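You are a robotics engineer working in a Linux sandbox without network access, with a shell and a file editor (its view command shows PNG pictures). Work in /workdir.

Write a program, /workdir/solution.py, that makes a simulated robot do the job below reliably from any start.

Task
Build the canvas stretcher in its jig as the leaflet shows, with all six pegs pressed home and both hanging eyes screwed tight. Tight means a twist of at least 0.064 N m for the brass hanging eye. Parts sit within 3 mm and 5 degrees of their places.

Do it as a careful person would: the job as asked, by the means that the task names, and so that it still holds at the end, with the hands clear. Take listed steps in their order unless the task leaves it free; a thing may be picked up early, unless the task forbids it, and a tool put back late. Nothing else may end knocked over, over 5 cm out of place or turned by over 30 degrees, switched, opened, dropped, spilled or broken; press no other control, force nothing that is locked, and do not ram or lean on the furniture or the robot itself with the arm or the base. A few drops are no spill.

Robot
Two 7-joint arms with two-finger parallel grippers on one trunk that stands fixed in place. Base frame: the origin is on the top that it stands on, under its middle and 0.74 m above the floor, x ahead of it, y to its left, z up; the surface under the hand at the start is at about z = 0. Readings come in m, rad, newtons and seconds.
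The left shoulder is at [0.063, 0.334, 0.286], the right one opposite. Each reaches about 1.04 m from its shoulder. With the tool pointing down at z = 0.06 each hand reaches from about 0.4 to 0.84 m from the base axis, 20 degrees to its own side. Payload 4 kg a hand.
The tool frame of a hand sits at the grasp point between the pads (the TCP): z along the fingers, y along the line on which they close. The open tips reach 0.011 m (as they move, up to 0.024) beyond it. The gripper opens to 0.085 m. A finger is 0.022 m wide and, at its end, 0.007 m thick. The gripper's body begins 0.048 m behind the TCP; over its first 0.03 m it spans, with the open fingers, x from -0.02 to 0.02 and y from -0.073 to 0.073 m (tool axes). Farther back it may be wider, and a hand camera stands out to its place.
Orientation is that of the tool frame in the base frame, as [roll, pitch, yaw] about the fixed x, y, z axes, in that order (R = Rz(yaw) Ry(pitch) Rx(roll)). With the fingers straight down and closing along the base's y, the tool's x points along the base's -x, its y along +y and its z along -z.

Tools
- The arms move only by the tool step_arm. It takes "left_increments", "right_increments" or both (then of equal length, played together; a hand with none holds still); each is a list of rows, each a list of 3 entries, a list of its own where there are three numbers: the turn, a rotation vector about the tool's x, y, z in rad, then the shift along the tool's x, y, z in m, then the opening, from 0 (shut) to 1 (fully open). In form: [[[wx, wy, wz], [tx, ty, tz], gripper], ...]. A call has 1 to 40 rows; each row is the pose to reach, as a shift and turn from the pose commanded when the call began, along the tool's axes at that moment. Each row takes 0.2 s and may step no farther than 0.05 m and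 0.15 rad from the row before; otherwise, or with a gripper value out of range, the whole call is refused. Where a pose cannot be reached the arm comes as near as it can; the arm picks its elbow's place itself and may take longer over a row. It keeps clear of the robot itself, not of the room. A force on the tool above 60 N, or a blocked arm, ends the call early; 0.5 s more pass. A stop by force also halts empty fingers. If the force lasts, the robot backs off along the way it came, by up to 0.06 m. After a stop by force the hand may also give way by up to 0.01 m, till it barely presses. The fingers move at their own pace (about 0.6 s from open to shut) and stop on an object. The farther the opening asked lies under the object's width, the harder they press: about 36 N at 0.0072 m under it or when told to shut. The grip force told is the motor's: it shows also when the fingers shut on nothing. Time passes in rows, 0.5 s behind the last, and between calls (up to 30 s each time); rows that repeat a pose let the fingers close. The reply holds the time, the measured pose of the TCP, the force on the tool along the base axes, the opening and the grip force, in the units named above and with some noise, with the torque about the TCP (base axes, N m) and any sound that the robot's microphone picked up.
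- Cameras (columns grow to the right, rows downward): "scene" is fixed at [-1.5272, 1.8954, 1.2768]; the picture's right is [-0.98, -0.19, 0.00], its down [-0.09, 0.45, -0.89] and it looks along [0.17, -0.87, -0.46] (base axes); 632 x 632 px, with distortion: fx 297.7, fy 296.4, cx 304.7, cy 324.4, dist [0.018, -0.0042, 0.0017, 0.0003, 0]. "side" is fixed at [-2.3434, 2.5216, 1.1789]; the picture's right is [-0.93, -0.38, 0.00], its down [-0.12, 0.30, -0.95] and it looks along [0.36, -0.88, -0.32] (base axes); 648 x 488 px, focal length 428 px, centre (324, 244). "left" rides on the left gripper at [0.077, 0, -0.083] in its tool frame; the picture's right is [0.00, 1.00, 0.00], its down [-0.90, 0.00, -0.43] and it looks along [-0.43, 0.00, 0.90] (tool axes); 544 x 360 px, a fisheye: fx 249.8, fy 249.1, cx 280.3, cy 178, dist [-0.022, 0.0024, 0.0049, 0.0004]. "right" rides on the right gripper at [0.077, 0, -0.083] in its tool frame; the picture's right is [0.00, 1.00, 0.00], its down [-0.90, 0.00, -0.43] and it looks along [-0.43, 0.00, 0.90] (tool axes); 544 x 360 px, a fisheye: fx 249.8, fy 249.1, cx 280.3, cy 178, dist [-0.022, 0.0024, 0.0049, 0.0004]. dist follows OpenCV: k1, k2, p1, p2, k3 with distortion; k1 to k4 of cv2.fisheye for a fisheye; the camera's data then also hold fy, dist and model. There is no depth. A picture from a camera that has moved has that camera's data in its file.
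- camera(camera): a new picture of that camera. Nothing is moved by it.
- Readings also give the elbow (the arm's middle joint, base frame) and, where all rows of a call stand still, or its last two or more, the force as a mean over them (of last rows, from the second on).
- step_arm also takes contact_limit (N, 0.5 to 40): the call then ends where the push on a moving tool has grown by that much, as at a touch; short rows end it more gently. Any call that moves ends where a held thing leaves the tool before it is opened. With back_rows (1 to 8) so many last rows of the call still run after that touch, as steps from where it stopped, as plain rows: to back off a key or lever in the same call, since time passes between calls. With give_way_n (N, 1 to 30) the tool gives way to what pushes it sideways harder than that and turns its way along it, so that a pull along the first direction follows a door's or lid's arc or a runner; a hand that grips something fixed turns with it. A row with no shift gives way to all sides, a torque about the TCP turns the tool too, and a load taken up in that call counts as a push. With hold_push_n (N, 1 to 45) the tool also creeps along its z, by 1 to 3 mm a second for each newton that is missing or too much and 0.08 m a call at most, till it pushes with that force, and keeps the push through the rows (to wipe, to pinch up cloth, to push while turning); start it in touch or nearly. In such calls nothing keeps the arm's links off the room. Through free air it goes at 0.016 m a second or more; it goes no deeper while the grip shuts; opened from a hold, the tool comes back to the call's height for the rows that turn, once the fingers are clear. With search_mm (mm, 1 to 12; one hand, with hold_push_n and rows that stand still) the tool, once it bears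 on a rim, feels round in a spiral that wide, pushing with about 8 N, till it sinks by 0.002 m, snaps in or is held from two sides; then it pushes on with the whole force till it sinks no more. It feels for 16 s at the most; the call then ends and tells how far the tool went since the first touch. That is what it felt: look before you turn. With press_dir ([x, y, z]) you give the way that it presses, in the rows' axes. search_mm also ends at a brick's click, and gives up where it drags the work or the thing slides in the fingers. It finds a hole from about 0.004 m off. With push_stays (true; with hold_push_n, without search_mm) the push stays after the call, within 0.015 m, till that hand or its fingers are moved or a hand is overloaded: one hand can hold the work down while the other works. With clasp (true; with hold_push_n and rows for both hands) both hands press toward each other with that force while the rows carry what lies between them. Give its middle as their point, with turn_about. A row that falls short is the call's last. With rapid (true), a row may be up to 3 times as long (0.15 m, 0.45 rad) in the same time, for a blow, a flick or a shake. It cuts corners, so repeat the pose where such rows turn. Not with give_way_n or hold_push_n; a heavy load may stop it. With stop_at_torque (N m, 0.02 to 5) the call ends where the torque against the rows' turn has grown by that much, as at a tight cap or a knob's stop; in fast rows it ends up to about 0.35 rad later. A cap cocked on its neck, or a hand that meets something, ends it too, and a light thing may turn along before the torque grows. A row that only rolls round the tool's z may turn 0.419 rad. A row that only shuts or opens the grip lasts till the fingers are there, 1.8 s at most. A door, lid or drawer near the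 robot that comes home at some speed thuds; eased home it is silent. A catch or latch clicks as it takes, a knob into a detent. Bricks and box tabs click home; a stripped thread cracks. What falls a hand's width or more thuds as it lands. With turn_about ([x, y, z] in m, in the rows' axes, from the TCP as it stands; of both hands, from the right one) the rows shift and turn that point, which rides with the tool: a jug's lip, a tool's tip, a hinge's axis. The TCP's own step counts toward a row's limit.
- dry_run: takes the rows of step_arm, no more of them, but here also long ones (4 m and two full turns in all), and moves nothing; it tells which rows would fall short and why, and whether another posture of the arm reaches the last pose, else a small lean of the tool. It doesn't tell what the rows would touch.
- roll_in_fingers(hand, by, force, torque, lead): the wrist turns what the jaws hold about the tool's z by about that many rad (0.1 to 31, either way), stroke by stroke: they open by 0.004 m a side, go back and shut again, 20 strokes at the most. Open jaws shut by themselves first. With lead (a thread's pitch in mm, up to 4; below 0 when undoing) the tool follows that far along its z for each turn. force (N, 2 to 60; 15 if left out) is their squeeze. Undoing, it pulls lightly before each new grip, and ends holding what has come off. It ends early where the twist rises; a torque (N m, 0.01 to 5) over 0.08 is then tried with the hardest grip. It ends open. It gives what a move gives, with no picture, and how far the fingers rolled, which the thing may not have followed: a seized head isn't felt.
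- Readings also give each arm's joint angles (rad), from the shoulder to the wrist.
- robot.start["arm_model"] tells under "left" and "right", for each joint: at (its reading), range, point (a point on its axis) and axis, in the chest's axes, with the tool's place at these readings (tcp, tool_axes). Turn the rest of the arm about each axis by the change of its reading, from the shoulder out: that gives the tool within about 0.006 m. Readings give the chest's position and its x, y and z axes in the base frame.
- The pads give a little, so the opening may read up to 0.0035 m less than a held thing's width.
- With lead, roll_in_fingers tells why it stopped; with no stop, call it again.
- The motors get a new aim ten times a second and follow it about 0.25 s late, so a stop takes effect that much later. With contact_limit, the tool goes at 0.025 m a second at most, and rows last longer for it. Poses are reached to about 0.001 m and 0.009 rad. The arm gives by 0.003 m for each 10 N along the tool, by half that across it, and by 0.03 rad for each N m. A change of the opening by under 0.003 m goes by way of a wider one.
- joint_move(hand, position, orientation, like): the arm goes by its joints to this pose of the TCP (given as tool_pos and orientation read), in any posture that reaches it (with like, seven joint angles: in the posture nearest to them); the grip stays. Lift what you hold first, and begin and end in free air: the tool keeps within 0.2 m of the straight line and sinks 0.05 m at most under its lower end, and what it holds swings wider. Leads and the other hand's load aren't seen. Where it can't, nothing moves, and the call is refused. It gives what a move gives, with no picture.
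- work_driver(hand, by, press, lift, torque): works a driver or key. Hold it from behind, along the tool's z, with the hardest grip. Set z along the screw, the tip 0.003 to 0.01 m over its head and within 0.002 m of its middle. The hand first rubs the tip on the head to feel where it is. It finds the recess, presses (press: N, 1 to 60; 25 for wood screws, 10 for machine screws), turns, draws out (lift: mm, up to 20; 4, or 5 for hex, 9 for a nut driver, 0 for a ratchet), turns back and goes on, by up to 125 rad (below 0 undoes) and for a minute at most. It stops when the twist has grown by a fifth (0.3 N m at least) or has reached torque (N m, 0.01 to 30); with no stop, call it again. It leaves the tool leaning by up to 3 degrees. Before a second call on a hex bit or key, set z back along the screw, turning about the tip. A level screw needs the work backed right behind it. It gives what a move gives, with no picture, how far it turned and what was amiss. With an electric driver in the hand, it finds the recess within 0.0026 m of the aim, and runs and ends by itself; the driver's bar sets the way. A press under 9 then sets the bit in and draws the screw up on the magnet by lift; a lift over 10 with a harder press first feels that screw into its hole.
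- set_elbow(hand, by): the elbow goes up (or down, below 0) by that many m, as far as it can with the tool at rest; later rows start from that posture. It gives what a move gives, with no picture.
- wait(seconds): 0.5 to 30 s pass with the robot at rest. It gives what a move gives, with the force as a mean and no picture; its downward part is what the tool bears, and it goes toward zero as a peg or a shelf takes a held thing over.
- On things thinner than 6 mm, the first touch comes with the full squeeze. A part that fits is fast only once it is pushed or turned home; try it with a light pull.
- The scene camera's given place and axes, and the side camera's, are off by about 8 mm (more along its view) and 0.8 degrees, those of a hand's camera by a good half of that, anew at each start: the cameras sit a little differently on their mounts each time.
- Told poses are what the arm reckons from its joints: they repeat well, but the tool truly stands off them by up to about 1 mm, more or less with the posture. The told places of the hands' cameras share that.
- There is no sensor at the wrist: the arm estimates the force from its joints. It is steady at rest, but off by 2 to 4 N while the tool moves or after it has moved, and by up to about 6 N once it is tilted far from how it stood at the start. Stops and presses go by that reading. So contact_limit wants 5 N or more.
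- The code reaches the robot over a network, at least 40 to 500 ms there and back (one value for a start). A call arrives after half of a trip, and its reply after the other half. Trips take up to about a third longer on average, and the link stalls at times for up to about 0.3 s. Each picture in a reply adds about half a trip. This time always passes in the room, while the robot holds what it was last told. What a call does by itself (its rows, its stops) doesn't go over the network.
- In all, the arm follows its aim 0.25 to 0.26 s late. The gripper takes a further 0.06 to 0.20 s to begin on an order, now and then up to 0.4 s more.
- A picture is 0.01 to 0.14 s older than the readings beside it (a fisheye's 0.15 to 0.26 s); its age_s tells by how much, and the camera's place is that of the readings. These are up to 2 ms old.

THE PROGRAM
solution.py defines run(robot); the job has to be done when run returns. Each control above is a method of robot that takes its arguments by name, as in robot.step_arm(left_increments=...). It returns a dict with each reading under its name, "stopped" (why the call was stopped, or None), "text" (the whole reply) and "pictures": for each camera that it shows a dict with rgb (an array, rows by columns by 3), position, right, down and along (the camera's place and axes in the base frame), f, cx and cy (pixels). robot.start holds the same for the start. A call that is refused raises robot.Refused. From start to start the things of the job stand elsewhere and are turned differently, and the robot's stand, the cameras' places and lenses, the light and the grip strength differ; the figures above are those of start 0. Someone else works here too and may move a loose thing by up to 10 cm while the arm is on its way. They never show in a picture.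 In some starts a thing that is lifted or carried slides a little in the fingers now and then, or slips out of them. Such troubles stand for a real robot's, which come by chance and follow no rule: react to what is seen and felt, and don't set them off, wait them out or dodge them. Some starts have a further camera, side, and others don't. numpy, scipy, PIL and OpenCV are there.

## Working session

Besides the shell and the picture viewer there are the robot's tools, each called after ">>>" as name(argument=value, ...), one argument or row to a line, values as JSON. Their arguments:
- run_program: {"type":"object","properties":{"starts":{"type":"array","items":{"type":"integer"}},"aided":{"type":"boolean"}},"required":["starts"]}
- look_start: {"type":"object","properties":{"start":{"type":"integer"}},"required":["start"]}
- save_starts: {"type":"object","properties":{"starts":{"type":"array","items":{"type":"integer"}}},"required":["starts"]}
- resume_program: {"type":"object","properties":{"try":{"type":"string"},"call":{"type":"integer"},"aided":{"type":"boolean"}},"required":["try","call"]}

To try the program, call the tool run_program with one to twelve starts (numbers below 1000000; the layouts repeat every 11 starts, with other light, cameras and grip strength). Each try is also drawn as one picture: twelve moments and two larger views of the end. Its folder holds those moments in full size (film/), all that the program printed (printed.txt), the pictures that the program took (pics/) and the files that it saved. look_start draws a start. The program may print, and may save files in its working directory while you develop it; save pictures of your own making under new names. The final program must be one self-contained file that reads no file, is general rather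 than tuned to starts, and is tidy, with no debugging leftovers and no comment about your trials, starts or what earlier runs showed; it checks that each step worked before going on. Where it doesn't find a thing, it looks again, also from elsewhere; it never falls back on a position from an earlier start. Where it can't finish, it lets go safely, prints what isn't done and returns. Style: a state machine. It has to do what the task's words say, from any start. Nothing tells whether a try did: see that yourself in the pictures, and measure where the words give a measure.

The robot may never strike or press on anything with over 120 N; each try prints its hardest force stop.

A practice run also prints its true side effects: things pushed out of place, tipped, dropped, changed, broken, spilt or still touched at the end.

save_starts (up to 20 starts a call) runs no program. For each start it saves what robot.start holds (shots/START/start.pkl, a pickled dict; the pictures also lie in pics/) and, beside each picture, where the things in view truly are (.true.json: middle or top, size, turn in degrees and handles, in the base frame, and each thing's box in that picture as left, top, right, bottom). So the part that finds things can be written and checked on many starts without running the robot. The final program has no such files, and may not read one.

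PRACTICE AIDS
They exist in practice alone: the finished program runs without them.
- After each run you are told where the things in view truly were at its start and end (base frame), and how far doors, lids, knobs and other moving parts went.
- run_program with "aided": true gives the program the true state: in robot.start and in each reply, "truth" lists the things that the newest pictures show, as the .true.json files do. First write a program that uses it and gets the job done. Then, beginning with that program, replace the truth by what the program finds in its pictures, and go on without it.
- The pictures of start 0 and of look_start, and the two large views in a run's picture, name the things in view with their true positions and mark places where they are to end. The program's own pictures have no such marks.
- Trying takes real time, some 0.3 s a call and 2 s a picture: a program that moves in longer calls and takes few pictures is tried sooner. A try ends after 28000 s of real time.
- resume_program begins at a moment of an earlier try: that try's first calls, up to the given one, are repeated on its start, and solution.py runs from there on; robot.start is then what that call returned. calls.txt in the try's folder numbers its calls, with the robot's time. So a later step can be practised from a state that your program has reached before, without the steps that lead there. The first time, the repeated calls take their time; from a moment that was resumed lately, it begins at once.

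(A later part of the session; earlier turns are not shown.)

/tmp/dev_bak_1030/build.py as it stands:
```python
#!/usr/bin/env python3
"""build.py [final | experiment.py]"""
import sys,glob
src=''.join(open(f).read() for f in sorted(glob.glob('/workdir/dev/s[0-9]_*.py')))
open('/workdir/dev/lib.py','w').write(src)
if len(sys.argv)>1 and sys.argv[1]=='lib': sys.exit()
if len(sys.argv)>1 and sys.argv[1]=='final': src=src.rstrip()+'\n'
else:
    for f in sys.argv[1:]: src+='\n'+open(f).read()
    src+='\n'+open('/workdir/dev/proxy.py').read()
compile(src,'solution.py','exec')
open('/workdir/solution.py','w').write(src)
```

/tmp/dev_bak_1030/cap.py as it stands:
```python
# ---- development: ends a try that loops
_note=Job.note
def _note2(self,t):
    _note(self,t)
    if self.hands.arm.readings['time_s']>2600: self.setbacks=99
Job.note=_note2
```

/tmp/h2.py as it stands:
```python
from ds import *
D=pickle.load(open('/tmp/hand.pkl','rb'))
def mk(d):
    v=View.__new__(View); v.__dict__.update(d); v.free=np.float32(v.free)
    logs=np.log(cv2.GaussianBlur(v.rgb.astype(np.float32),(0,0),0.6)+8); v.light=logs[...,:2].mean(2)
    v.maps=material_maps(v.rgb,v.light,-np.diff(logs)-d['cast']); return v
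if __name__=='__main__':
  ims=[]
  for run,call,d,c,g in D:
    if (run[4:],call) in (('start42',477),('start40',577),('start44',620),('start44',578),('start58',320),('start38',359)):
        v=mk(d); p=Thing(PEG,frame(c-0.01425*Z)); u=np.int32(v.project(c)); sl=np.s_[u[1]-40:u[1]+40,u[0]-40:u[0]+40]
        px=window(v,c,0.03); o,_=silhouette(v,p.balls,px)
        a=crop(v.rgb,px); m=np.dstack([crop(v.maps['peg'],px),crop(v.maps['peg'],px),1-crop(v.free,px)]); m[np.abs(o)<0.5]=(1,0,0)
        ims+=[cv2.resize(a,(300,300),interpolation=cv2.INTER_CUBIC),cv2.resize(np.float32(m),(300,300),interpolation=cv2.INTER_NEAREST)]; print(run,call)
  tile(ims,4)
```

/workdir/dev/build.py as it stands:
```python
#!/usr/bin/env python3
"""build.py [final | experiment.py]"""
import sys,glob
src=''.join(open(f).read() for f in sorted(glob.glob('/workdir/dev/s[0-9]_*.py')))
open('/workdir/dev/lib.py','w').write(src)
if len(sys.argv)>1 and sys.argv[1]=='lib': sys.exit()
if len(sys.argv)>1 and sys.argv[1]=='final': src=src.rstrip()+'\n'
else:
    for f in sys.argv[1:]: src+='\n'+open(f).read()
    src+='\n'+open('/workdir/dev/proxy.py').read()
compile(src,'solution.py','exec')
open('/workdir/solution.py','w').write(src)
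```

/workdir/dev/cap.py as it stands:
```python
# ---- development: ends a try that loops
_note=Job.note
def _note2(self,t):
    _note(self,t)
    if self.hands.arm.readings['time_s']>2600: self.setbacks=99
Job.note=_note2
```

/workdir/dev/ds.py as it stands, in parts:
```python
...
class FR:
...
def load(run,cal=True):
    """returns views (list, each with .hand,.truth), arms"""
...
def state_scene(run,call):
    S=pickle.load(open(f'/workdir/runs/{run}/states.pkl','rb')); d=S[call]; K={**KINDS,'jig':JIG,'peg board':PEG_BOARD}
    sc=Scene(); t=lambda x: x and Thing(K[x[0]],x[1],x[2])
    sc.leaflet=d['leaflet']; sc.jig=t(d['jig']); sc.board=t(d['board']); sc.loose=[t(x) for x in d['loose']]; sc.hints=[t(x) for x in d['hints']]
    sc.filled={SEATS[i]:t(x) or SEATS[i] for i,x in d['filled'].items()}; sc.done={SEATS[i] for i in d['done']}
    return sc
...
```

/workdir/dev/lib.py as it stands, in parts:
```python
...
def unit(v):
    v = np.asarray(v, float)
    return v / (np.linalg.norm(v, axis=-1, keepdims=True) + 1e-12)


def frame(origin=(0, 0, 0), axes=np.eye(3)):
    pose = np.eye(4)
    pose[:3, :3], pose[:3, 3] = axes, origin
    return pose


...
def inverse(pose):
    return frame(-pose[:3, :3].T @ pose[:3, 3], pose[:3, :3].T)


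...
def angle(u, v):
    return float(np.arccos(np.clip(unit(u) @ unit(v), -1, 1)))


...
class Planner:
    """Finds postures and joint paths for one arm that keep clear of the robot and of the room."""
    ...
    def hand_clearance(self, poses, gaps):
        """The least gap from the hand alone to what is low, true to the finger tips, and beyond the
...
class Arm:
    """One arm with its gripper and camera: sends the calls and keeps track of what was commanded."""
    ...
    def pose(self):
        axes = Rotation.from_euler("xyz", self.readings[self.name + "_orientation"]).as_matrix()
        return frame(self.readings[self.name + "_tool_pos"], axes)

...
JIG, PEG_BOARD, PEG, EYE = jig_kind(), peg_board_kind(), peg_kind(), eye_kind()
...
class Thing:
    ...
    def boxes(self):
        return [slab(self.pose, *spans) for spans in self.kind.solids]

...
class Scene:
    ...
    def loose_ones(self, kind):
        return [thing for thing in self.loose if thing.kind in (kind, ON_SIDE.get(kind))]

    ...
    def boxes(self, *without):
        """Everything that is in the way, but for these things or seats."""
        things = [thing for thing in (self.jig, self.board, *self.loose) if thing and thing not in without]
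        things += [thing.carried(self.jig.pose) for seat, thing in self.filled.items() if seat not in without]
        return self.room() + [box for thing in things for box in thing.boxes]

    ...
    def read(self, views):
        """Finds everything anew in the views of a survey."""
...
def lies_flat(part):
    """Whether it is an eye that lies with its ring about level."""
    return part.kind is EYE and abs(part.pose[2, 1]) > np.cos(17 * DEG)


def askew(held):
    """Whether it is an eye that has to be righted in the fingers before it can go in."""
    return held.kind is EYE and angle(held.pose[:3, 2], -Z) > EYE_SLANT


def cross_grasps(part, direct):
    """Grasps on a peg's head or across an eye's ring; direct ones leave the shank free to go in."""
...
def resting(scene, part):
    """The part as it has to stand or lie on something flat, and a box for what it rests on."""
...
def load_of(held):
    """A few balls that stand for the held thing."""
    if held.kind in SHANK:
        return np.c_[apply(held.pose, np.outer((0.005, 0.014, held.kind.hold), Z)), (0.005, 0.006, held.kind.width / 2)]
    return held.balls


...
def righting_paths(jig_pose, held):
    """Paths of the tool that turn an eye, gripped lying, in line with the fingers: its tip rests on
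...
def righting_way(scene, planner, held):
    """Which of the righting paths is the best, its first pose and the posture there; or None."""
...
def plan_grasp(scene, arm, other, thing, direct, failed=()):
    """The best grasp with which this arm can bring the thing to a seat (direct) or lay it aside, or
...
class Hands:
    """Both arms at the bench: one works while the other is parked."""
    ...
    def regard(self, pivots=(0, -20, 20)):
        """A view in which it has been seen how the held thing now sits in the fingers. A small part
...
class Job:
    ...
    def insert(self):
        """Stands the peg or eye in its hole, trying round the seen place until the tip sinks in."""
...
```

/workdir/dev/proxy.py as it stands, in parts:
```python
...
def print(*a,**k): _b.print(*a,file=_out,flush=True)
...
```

View /workdir/runs/027_start54/film.png

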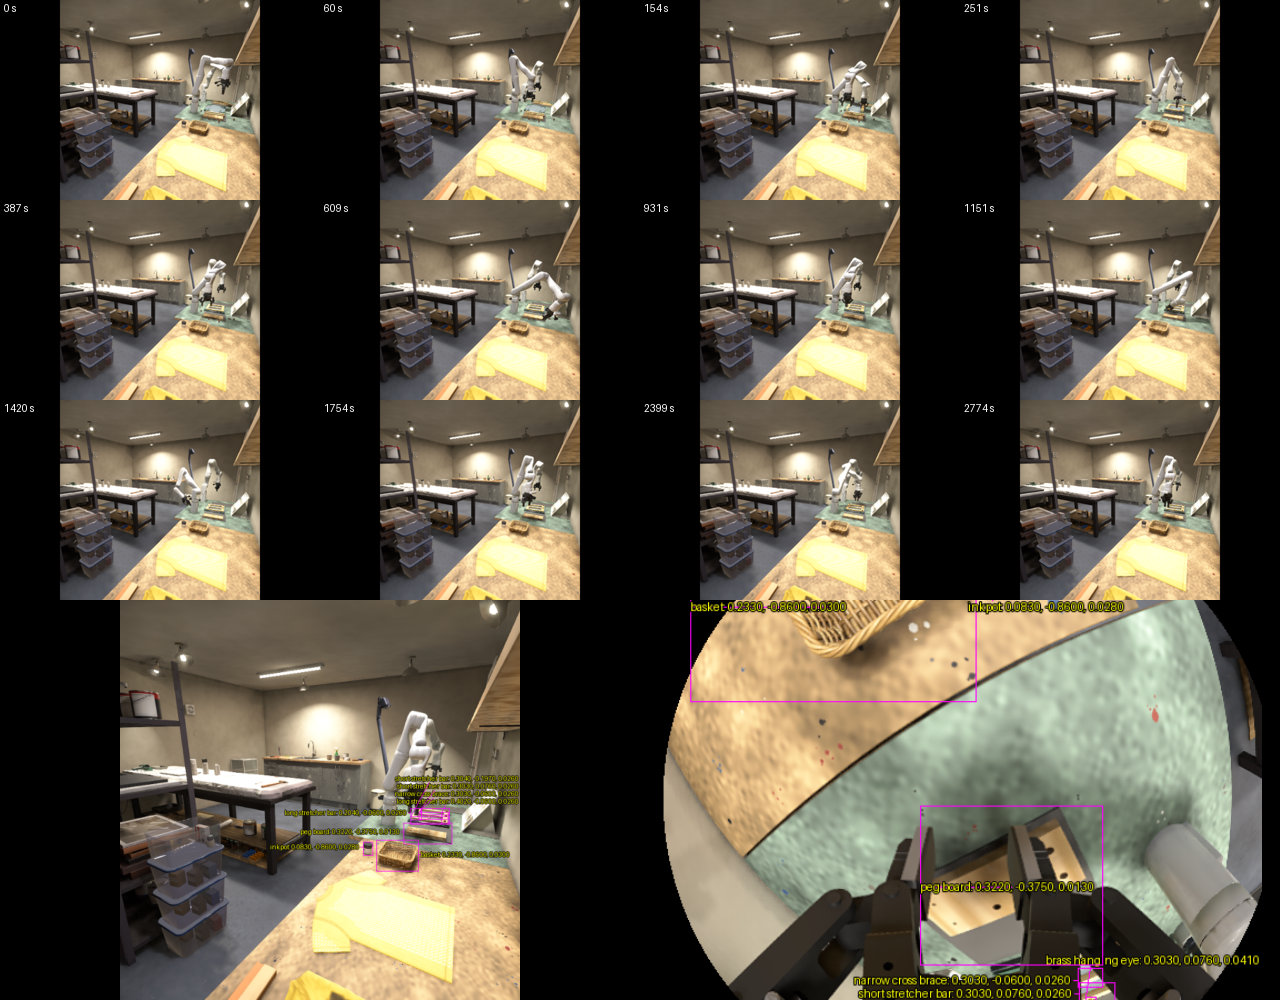

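```bash
cd /workdir && awk '/^== .* call 651/{p=1} p' runs/026_start54/out.txt | grep -v "follow\|hole_in\|joint_move\|camera\|    seen\b" | awk '/^== insert.* seat 9/{p=1} p' | cut -c1-170 | head -90
```

```text
== insert t 1296.5 call 711 right seat 9
    regard
    fit peg q0.78 [ 204.7 -197.5   72.3] yaw19.7 tilt1.8 moved [ 0.9 -0.6  0.3]
    fit peg q0.59 [ 203.1 -194.1   73.6] yaw19.7 tilt26.0 moved [0.2 0.2 1.1]
    fit peg q0.85 [ 205.1 -200.3   72.9] yaw19.7 tilt21.0 moved [ 0.4 -0.8  0.4]
    fit peg q0.85 [ 205.2 -200.5   73. ] yaw19.7 tilt21.6 moved [ 0.  -0.1  0. ]
    regard
    fit peg q0.83 [ 203.3 -195.5   71.4] yaw19.9 tilt0.7 moved [-0.1  1.  -0.1]
    fit peg q0.90 [ 202.3 -192.6   71.9] yaw19.9 tilt21.3 moved [-0.2  1.3 -0. ]
    fit peg q0.88 [ 204.3 -198.2   71.9] yaw19.9 tilt19.3 moved [-0.   0.9 -0.1]
    fit peg q0.90 [ 202.3 -192.6   71.9] yaw19.8 tilt21.2 moved [ 0.  0. -0.]
    regard
    fit peg q0.77 [ 204.5 -198.2   72. ] yaw19.9 tilt3.3 moved [ 1.  -1.1  0.5]
    fit peg q0.64 [ 203.7 -195.4   72.5] yaw19.8 tilt18.2 moved [ 1.1 -0.9  0.5]
    fit peg q0.83 [ 205.1 -200.5   72.4] yaw19.9 tilt19.9 moved [ 0.7 -0.8  0.5]
    fit peg q0.83 [ 205.3 -200.7   72.5] yaw19.9 tilt21.1 moved [ 0.1 -0.2  0.1]
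    fit peg board q1.00 [ 313.8 -438.8   13.4] yaw1.8 tilt0.0 moved [-0.  -0.6  0.4]
    fit short bar q0.94 [ 303.1 -195.9   25.8] yaw0.1 tilt0.0 moved [ 1.   1.1 -0.2]
  #723 step_arm r  t 1315.9 [0.2108, -0.1825, 0.0805] F [0.5, -0.4, 2.9] M [0.38, 0.28, -0.22] gap 0.0155 23.5
  #724 step_arm r {'contact_limit': 6} t 1318.0 [0.2108, -0.1816, 0.0711] F [0.5, 0.4, 2.0] M [0.22, 0.22, -0.25] gap 0.0155 23.5
     >> stopped in row 7 (right hand): the force on the tool changed by as much as was asked; the commanded pose now lies on the row's line, as far along as the tool got
    touch_down ends -1.0 above, off [-0.   0.8]
  #725 step_arm r  t 1318.9 [0.211, -0.1824, 0.0748] F [1.4, -0.8, 0.4] M [0.35, 0.23, -0.23] gap 0.0155 23.8
  #726 step_arm r  t 1319.9 [0.1989, -0.1838, 0.0744] F [0.7, -0.5, 1.3] M [0.38, 0.07, -0.17] gap 0.0155 23.9
  #727 step_arm r  t 1321.0 [0.1987, -0.1829, 0.0732] F [0.5, 0.8, 0.9] M [0.23, 0.02, -0.04] gap 0.0155 23.9
  #728 step_arm r  t 1322.0 [0.1994, -0.1826, 0.0743] F [-0.3, 0.1, 0.9] M [0.39, -0.07, -0.02] gap 0.0155 24.1
  #729 step_arm r {'contact_limit': 6} t 1323.6 [0.1986, -0.1828, 0.071] F [1.3, -0.3, 1.9] M [0.32, 0.1, -0.21] gap 0.0155 23.7
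     >> stopped in row 5 (right hand): the force on the tool changed by as much as was asked; the commanded pose now lies on the row's line, as far along as the tool got
    touch_down ends -0.1 above, off [-0.4 -0. ]
  #730 step_arm r  t 1324.5 [0.1996, -0.1838, 0.0741] F [0.8, 0.7, 0.5] M [-0.03, -0.01, -0.13] gap 0.0155 24.1
  #731 step_arm r  t 1325.6 [0.1998, -0.1846, 0.0738] F [0.9, 0.8, 1.5] M [0.2, 0.33, -0.1] gap 0.0155 23.8
  #732 step_arm r  t 1326.7 [0.1998, -0.1845, 0.0738] F [1.1, 1.1, 1.4] M [0.13, 0.37, -0.1] gap 0.0155 24.0
  #733 step_arm r  t 1327.7 [0.1998, -0.1845, 0.0738] F [1.3, 1.2, 1.4] M [0.08, 0.41, -0.16] gap 0.0155 24.2
  #734 step_arm r {'contact_limit': 6} t 1329.3 [0.1995, -0.1844, 0.0705] F [1.7, -1.0, 3.6] M [0.66, 0.18, -0.16] gap 0.0155 23.5
     >> stopped in row 5 (right hand): the force on the tool changed by as much as was asked; the commanded pose now lies on the row's line, as far along as the tool got
    touch_down ends -0.6 above, off [ 0.  -0.2]
  #735 step_arm r  t 1330.2 [0.1995, -0.1844, 0.0734] F [0.5, -1.3, 1.9] M [0.29, 0.11, -0.17] gap 0.0155 23.6
  #736 step_arm r  t 1331.2 [0.1989, -0.1816, 0.0733] F [0.8, -1.0, 2.4] M [0.34, 0.07, -0.18] gap 0.0155 23.7
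  #737 step_arm r  t 1332.3 [0.1985, -0.1811, 0.0742] F [1.8, -1.6, 1.9] M [0.4, 0.04, -0.08] gap 0.0155 23.9
  #738 step_arm r {'contact_limit': 6} t 1333.8 [0.1983, -0.1805, 0.0713] F [0.4, -0.2, 3.2] M [0.49, 0.21, -0.1] gap 0.0155 23.8
     >> stopped in row 4 (right hand): the force on the tool changed by as much as was asked; the commanded pose now lies on the row's line, as far along as the tool got
    touch_down ends 0.2 above, off [-0.1  0.9]
  #739 step_arm r  t 1334.7 [0.1989, -0.1817, 0.0744] F [-0.2, 0.7, 1.0] M [0.17, -0.01, -0.17] gap 0.0155 23.8
  #740 step_arm r  t 1335.7 [0.2, -0.1833, 0.0742] F [-0.6, 0.3, 1.8] M [0.31, -0.23, 0.01] gap 0.0155 24.0
  #741 step_arm r  t 1336.8 [0.2009, -0.1828, 0.0741] F [-1.3, 0.6, 1.4] M [0.25, -0.25, 0.05] gap 0.0155 24.1
  #742 step_arm r  t 1337.8 [0.1997, -0.1823, 0.0739] F [-1.1, -0.4, 1.3] M [0.32, -0.23, 0.11] gap 0.0155 23.9
  #743 step_arm r {'contact_limit': 6} t 1339.6 [0.1996, -0.1826, 0.0706] F [-1.8, 0.1, 3.4] M [0.4, -0.12, 0.06] gap 0.0155 24.0
     >> stopped in row 5 (right hand): the force on the tool changed by as much as was asked; the commanded pose now lies on the row's line, as far along as the tool got
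    touch_down ends -0.7 above, off [-0.6 -0.3]
  #744 step_arm r  t 1340.5 [0.1998, -0.183, 0.0742] F [-0.4, 0.2, 1.5] M [0.27, -0.04, -0.14] gap 0.0155 23.8
  #745 step_arm r  t 1341.5 [0.1985, -0.1836, 0.0739] F [0.4, -0.4, 2.4] M [0.33, 0.14, 0.0] gap 0.0155 24.0
  #746 step_arm r  t 1342.6 [0.1981, -0.183, 0.0742] F [0.8, 0.3, 2.8] M [0.29, -0.2, -0.17] gap 0.0155 23.6
  #747 step_arm r {'contact_limit': 6} t 1344.2 [0.1977, -0.1825, 0.0709] F [-0.6, -1.2, 5.8] M [0.66, 0.12, 0.06] gap 0.0155 24.0
     >> stopped in row 5 (right hand): the force on the tool changed by as much as was asked; the commanded pose now lies on the row's line, as far along as the tool got
    touch_down ends -0.4 above, off [-0.1  0.7]
  #748 step_arm r  t 1345.0 [0.1982, -0.183, 0.0741] F [0.4, -0.6, 4.1] M [0.43, -0.06, -0.06] gap 0.0155 23.9
  #749 step_arm r  t 1345.9 [0.1984, -0.1835, 0.0932] F [0.8, -0.5, 0.6] M [0.3, -0.05, -0.17] gap 0.0155 23.4
    regard
    fit peg q0.79 [ 203.2 -196.3   71.8] yaw20.0 tilt1.3 moved [-0.8  0.9 -0.1]
    fit peg q0.96 [ 202.3 -193.4   72.2] yaw19.8 tilt19.3 moved [-0.7  1.2 -0.2]
    fit peg q0.90 [ 204.  -198.8   72.3] yaw20.0 tilt20.3 moved [-0.8  1.  -0.1]
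    fit peg q0.95 [ 202.2 -193.4   72.2] yaw19.8 tilt18.7 moved [-0.   0.  -0.1]
    regard
    fit peg q0.81 [ 204.1 -198.5   72.2] yaw20.0 tilt4.5 moved [ 0.8 -1.4  0.5]
    fit peg q0.63 [ 203.2 -195.7   72.6] yaw19.7 tilt16.6 moved [ 0.9 -1.2  0.4]
    fit peg q0.86 [ 205.  -200.8   72.7] yaw20.1 tilt19.9 moved [ 0.8 -1.1  0.5]
    fit peg q0.85 [ 205.1 -200.9   72.8] yaw20.1 tilt20.5 moved [ 0.1 -0.1  0.1]
    regard
    fit peg q0.83 [ 202.8 -196.    71.1] yaw19.8 tilt1.3 moved [-0.6  0.8 -0. ]
    fit peg q0.98 [ 201.6 -192.7   71.6] yaw19.5 tilt22.0 moved [-0.9  1.5  0. ]
    fit peg q0.93 [ 203.5 -198.4   71.5] yaw20.0 tilt20.3 moved [-0.8  1.  -0.1]
    fit peg q0.98 [ 201.6 -192.7   71.6] yaw19.5 tilt22.0 moved [-0.  0. -0.]
    fit jig q0.94 [302.4 -59.3  10. ] yaw-0.1 tilt0.0 moved [0.2 1.3 1.5]
    fit peg board q1.00 [ 313.8 -438.7   13.2] yaw1.9 tilt0.0 moved [-0.   0.1  0.2]
    fit short bar q0.98 [ 302.2 -195.7   25.9] yaw0.1 tilt0.0 moved [ 0.1  0.1 -0.1]
  #759 step_arm r  t 1356.0 [0.2094, -0.1794, 0.0753] F [-0.5, -2.2, 1.8] M [0.54, -0.08, -0.03] gap 0.0155 23.8
  #760 step_arm r {'contact_limit': 6} t 1358.2 [0.2097, -0.1792, 0.0654] F [1.4, -1.0, 4.6] M [0.7, 0.21, -0.34] gap 0.0155 23.8
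     >> stopped in row 8 (right hand): the force on the tool changed by as much as was asked; the commanded pose now lies on the row's line, as far along as the tool got
    touch_down ends -1.4 above, off [0.2 0. ]
  #761 step_arm r  t 1359.1 [0.2099, -0.1791, 0.0695] F [0.7, -0.6, 2.3] M [0.44, 0.14, -0.15] gap 0.0155 23.7
  #762 step_arm r  t 1360.1 [0.1974, -0.1798, 0.0681] F [0.6, 1.2, 1.8] M [0.27, -0.01, -0.15] gap 0.0155 24.1
  #763 step_arm r  t 1361.2 [0.1971, -0.1787, 0.068] F [-0.1, 0.7, 2.3] M [0.46, 0.02, -0.25] gap 0.0155 23.7
  #764 step_arm r  t 1362.2 [0.1976, -0.1785, 0.0688] F [-0.8, -0.2, 3.5] M [0.76, 0.05, 0.0] gap 0.0155 23.8
  #765 step_arm r {'contact_limit': 6} t 1364.4 [0.198, -0.1788, 0.0591] F [1.0, 1.3, 0.2] M [0.39, -0.07, -0.19] gap 0.0155 24.0
     >> stopped in row 7 (right hand): the force on the tool changed by as much as was asked; the commanded pose now lies on the row's line, as far along as the tool got
    touch_down ends -6.3 above, off [0.5 0.4]
  #766 step_arm r  t 1365.7 [0.1971, -0.1792, 0.0592] F [1.8, 1.0, 1.7] M [0.47, 0.05, -0.25] gap 0.0277 0.1
  #767 step_arm r  t 1366.9 [0.1975, -0.1793, 0.1098] F [-0.5, 0.0, 0.2] M [0.13, -0.01, 0.0] gap 0.0277 0.1
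== press t 1366.9 call 767 right seat 9
  #768 step_arm r  t 1368.2 [0.1973, -0.179, 0.1098] F [-0.3, -1.1, 1.2] M [0.34, 0.14, -0.09] gap 0.0 18.8
```

```bash
cd /workdir && awk '/^== press t 1366.9/{p=1} p' runs/026_start54/out.txt | cut -c1-170 | head -34; cat > /tmp/pr.py <<'E'
import re,glob
import numpy as np
R=[]
for f in sorted(glob.glob('/workdir/runs/02[2-7]*/out.txt')):
    t=open(f).read().split('\n')
    for i,l in enumerate(t):
        if l.startswith('== press'):
            j=i+1
            while j<len(t) and not t[j].startswith('== '): j+=1
            b=t[i:j]; P=[(k,x) for k,x in enumerate(b) if 'hold_push_n' in x]
            if not P: continue
            k,x=P[-1]; z=float(re.search(r't \S+ \[(.*?)\]',x)[1].split(',')[2]); F=float(re.search(r'F \[(.*?)\]',x)[1].split(',')[2])
            e=[float(re.search(r'ends (\S+)',y)[1]) for y in b if 'touch_down ends' in y]
            fit=[y for y in b if 'fit peg q' in y][0]
            R.append((f.split('/')[3],l.split()[5],len(P),round(z*1e3-71.3,1),F,'snap' in ''.join(b),e[0],re.search(r'q(\S+)',fit)[1],re.search(r'tilt(\S+)',fit)[1],any('TROUBLE' in y for y in b)))
print(len(R)); A=np.array([r[2:7] for r in R],float); print(np.percentile(A,[0,2,50,98,100],axis=0))
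for r in R:
    if r[2]>1 or r[4]<20 or not r[5] or r[6]>10 or float(r[8])>6: print(*r)
E
python3 /tmp/pr.py
```

```text
== press t 1366.9 call 767 right seat 9
  #768 step_arm r  t 1368.2 [0.1973, -0.179, 0.1098] F [-0.3, -1.1, 1.2] M [0.34, 0.14, -0.09] gap 0.0 18.8
  #769 joint_move r  t 1373.5 [0.25, -0.6207, 0.2006] F [-0.6, -0.5, 1.3] M [0.17, 0.06, -0.15] gap 0.0 19.1
  #770 step_arm l  t 1375.0 [0.2499, 0.5501, 0.2004] F [-1.6, -0.1, 1.0] M [0.04, -0.18, -0.12] gap 0.0 17.6
  #771 joint_move l  t 1378.7 [0.3144, 0.0009, 0.1878] F [-1.2, 1.6, -1.3] M [-0.16, -0.17, -0.09] gap 0.0 17.3
  #772 joint_move l  t 1381.2 [0.2033, -0.1957, 0.1107] F [-0.3, 0.5, -1.6] M [-0.04, 0.07, -0.08] gap 0.0 17.1
  #774 camera l pic 134
    part_in
    fit peg q0.97 [ 202.2 -197.    37.6] yaw-0.8 tilt0.5 moved [-1.4 -1.4  2.3]
    hole_in
    fit short bar q0.96 [ 302.7 -197.2   26. ] yaw0.1 tilt0.0 moved [ 0.6 -1.5  0. ]
  #775 step_arm l  t 1383.7 [0.2045, -0.1974, 0.0871] F [-0.6, 0.9, 0.6] M [-0.11, -0.05, -0.09] gap 0.0 17.1
  #776 step_arm l {'contact_limit': 6} t 1386.3 [0.2043, -0.1982, 0.0766] F [-1.7, 2.0, 1.1] M [-0.3, -0.16, 0.0] gap 0.0 17.2
     >> stopped in row 10 (left hand): the force on the tool changed by as much as was asked; the commanded pose now lies on the row's line, as far along as the tool got
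    touch_down ends 5.3 above, off [ 0.1 -0.8]
  #777 step_arm l {'hold_push_n': 25} t 1388.7 [0.2047, -0.1986, 0.0707] F [-2.2, 7.5, 24.8] M [0.13, 0.03, -0.18] gap 0.0 13.6
     >> heard: snap
  #778 step_arm l  t 1390.0 [0.2042, -0.1975, 0.106] F [-1.1, -0.2, -0.6] M [0.09, -0.12, -0.16] gap 0.0 17.0
== examine t 1390.0 call 778 left seat None
  #779 joint_move l  t 1394.1 [0.2332, 0.2785, 0.2187] F [-0.9, -0.2, -0.3] M [-0.01, -0.13, -0.03] gap 0.0 17.6
  #780 joint_move l  t 1397.5 [0.25, 0.5498, 0.1998] F [0.2, -0.2, 0.0] M [0.02, 0.0, -0.07] gap 0.0 16.7
  #781 joint_move r  t 1402.5 [0.1282, -0.2534, 0.1446] F [1.0, 3.6, 3.8] M [0.05, -0.22, 0.16] gap 0.0 19.5
  #782 joint_move r  t 1404.3 [0.0799, -0.2038, 0.0737] F [-0.2, 2.2, 0.5] M [0.05, -0.05, 0.34] gap 0.0 19.8
  #784 camera r pic 135
  #785 joint_move r  t 1409.6 [0.3153, -0.068, 0.1673] F [-0.5, -2.0, 2.1] M [0.41, -0.1, 0.02] gap 0.0 19.2
  #786 joint_move r  t 1412.0 [0.1341, -0.0888, 0.1352] F [0.2, 2.1, 0.9] M [-0.14, 0.03, -0.23] gap 0.0 19.2
  #787 joint_move r  t 1414.3 [-0.0323, -0.1479, 0.1245] F [0.6, 2.1, 2.4] M [-0.09, 0.05, -0.13] gap 0.0 19.5
  #788 joint_move r  t 1417.4 [-0.0176, -0.2604, 0.0744] F [1.3, -2.7, 5.0] M [0.28, 0.56, 0.28] gap 0.0 19.4
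  #790 camera r pic 136
    follow
    examined peg q0.84 [  48.  -260.9   14.5] yaw3.4 tilt177.2
== plan t 1418.5 call 790 right seat None
  #791 joint_move r  t 1423.6 [0.0923, -0.5781, 0.2169] F [0.6, 0.8, 1.6] M [-0.02, 0.22, -0.21] gap 0.0 19.0
  #792 joint_move r  t 1426.2 [0.2501, -0.62, 0.1996] F [-0.7, 1.3, 1.8] M [-0.09, -0.24, 0.06] gap 0.0 19.5
118
[[ 1.    -2.5   22.7    0.    -1.4  ]
 [ 1.    -1.732 23.134  1.     4.568]
 [ 1.    -1.    24.8    1.     5.4  ]
 [ 1.    -0.2   26.732  1.     9.832]
 [ 1.     0.2   27.3    1.    10.2  ]]
022_start42 494 1 -2.5 25.6 False -1.4 0.54 0.6 False
026_start57 426 1 -1.0 24.6 True 10.2 0.91 1.7 False
```

```bash
cd /workdir && cat > /tmp/h4.py <<'E'
from ds import *
import sys; sys.path.insert(0,'/tmp')
from h2 import D,mk
class A: pass
rows=[]
for run,call,d,c,g in D:
    v=mk(d); prior=frame(c-0.01425*Z); T=[t for t in (v.truth or []) if t['name']=='wooden peg' and np.linalg.norm(t['centre']-c)<0.012]
    h=Hands.__new__(Hands); h.arm=A(); h.arm.pose=v.tool; h.arm.gap=0.016; h.snap=lambda:v; h.held=Thing(PEG,inverse(v.tool)@prior)
    h.regard(); f=h.load; e=np.nan
    if T:
        tt=np.array(T[0]['centre'])-0.01425*Z; s=unit(tt-v.eye); dd=f.pose[:3,3]-tt; e=np.linalg.norm(dd-(dd@s)*s)*1e3
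    rows.append((f.quality,np.degrees(angle(f.pose[:3,2],Z)),e))
R=np.array(rows); print(len(R),np.nanpercentile(R,[0,10,50,90,97,100],axis=0).round(2))
E
dev/py /tmp/h4.py; cat > /tmp/e4.py <<'E'
from ds import *
D=pickle.load(open('/tmp/stuck.pkl','rb')); call,st,rd=D['026_start61']; arms={h:Arm(FR(st),h,rd) for h in('left','right')}
for s in range(53,64):
    run='026_start%d'%s; S=pickle.load(open(f'/workdir/runs/{run}/states.pkl','rb'))
    ks=[k for k in sorted(S) if len(S[k]['done'])==11]
    if not ks: continue
    sc=state_scene(run,ks[0])
    for e in sc.loose_ones(EYE):
        t=time.time(); g=plan_grasp(sc,arms['right'],arms['left'],e,True)
        w=g and askew(g.held) and righting_way(sc,Planner(arms['right'],arms['left'],sc.boxes(e),0.022,load_of(g.held)),g.held)
        print(s,(e.centre*1e3).round(),g and round(g.cost,1),w and (w[0],round(1e3*Planner(arms['right'],arms['left'],sc.boxes(e),0.022).hand_clearance(righting_paths(sc.jig.pose,g.held)[w[0]],[0.022]).min(),1)),round(time.time()-t,1))
E
dev/py /tmp/e4.py
```

```text
164 [[ 0.53  0.    0.04]
 [ 0.74  0.07  0.34]
 [ 0.94  0.32  0.71]
 [ 0.98  1.38  1.71]
 [ 0.99  2.11  2.8 ]
 [ 1.   21.1   5.48]]
53 [ 202. -316.    4.] 6.3 (np.int64(5), np.float64(2.7)) 0.2
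53 [ 310. -518.    3.] None None 0.0
55 [ 477. -406.    5.] 4.1 (np.int64(5), np.float64(4.2)) 0.3
55 [ 157. -251.    4.] None None 0.1
56 [ 483. -512.    9.] None None 0.0
56 [ 489. -282.    6.] 4.0 (np.int64(5), np.float64(10.3)) 0.6
57 [ 481. -251.    4.] None None 0.0
58 [ 489. -497.    5.] 3.5 (np.int64(5), np.float64(6.0)) 0.6
58 [ 216. -478.    5.] None None 0.0
59 [ 453. -518.    4.] None None 0.0
59 [ 519. -472.    4.] 3.5 (np.int64(5), np.float64(4.7)) 0.5
60 [ 174. -263.    7.] None None 0.1
60 [ 421. -311.   11.] 3.3 (np.int64(5), np.float64(4.7)) 0.4
62 [ 457. -392.   10.] 4.2 (np.int64(5), np.float64(12.0)) 0.3
62 [ 236. -542.    3.] 4.1 (np.int64(5), np.float64(4.7)) 0.3
63 [ 136. -336.    5.] None None 0.0
63 [ 123. -466.    4.] 6.9 (np.int64(5), np.float64(3.4)) 0.2
```

```bash
cd /workdir && cat >> /tmp/e4.py <<'E'
print()
for s,i in ((53,1),(55,1),(57,0),(58,1)):
    run='026_start%d'%s; S=pickle.load(open(f'/workdir/runs/{run}/states.pkl','rb')); sc=state_scene(run,[k for k in sorted(S) if len(S[k]['done'])==11][0]); e=sc.loose_ones(EYE)[i]
    th,fl=resting(sc,e); p,c=cross_grasps(th,True); print(s,e.quality.round(2),lies_flat(e),np.degrees(angle(e.pose[:3,2],Z)).round(),np.degrees(np.arccos(abs(e.pose[2,1]))).round(),np.isfinite(c).sum())
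E
dev/py /tmp/e4.py | tail -4; grep -h "examined eye" -A3 runs/026_start5[3578]/out.txt | grep "examined\|grasp" | cut -c1-120
```

```text
53 0.85 False 88.0 20.0 0
55 0.78 True 95.0 10.0 56
57 0.93 False 83.0 26.0 0
58 0.81 False 89.0 26.0 0
    examined eye q0.92 [ 201.7 -315.3    5.8] yaw72.4 tilt102.5
    grasp cost 6.6 lean 20 gap 36 width 22 pad 6.7,2.0 seat 11
    examined eye q0.94 [ 310.1 -518.7    5.1] yaw-102.8 tilt88.2
    grasp cost 4.3 lean 0 gap 50 width 38 pad 7.1,5.4 seat None
    examined eye q0.93 [ 380.2 -597.9    4.5] yaw-102.3 tilt99.1
    grasp cost 3.5 lean 0 gap 36 width 22 pad 3.0,3.3 seat 12
    examined eye q0.92 [ 477.  -406.1    4.2] yaw168.2 tilt98.0
    grasp cost 3.2 lean 0 gap 36 width 22 pad 3.0,3.3 seat 11
    examined eye q0.92 [ 157.1 -250.5    4.5] yaw162.6 tilt99.2
    grasp cost 7.3 lean 30 gap 36 width 22 pad -7.6,1.8 seat None
    examined eye q0.92 [ 530.6 -389.     4.2] yaw178.9 tilt97.9
    grasp cost 4.7 lean 0 gap 36 width 22 pad 3.0,3.3 seat 12
    examined eye q0.93 [ 481.5 -251.2    5.3] yaw-69.2 tilt85.3
    grasp cost 4.8 lean 10 gap 50 width 38 pad -8.3,5.6 seat None
    examined eye q0.91 [ 560.5 -363.6    4.3] yaw-78.7 tilt96.7
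    grasp cost 4.0 lean 0 gap 36 width 22 pad 3.0,3.3 seat 11
    examined eye q0.88 [ 308.4 -475.    27.8] yaw102.4 tilt2.2
    grasp cost 1.6 lean 10 gap 36 width 22 pad 3.0,7.0 seat 12
    examined eye q0.92 [ 489.4 -497.2    6.9] yaw-95.1 tilt72.9
    grasp cost 3.7 lean 20 gap 36 width 22 pad 1.5,4.0 seat 11
    examined eye q0.95 [ 216.7 -477.9    5.6] yaw14.8 tilt81.7
    grasp cost 5.6 lean 20 gap 50 width 38 pad 8.0,6.1 seat None
    examined eye q0.88 [ 213.5 -474.1    5.5] yaw26.5 tilt82.5
    grasp cost 6.4 lean 10 gap 50 width 38 pad -8.5,2.8 seat None
    examined eye q0.92 [ 211.2 -469.4    5.7] yaw32.9 tilt79.6
    grasp cost 8.7 lean 11 gap 36 width 22 pad 4.5,3.8 seat None
    examined eye q0.92 [ 381.5 -600.7    4.3] yaw93.7 tilt96.3
    grasp cost 3.1 lean 0 gap 36 width 22 pad 3.0,3.3 seat 12
```

```bash
cd /workdir && python3 dev/build.py dev/probe.py dev/cap.py && du -sh runs && df -h /workdir | tail -1
```

```text
5.9G	runs
/dev/vda        252G  8.0G   74G  10% /
```

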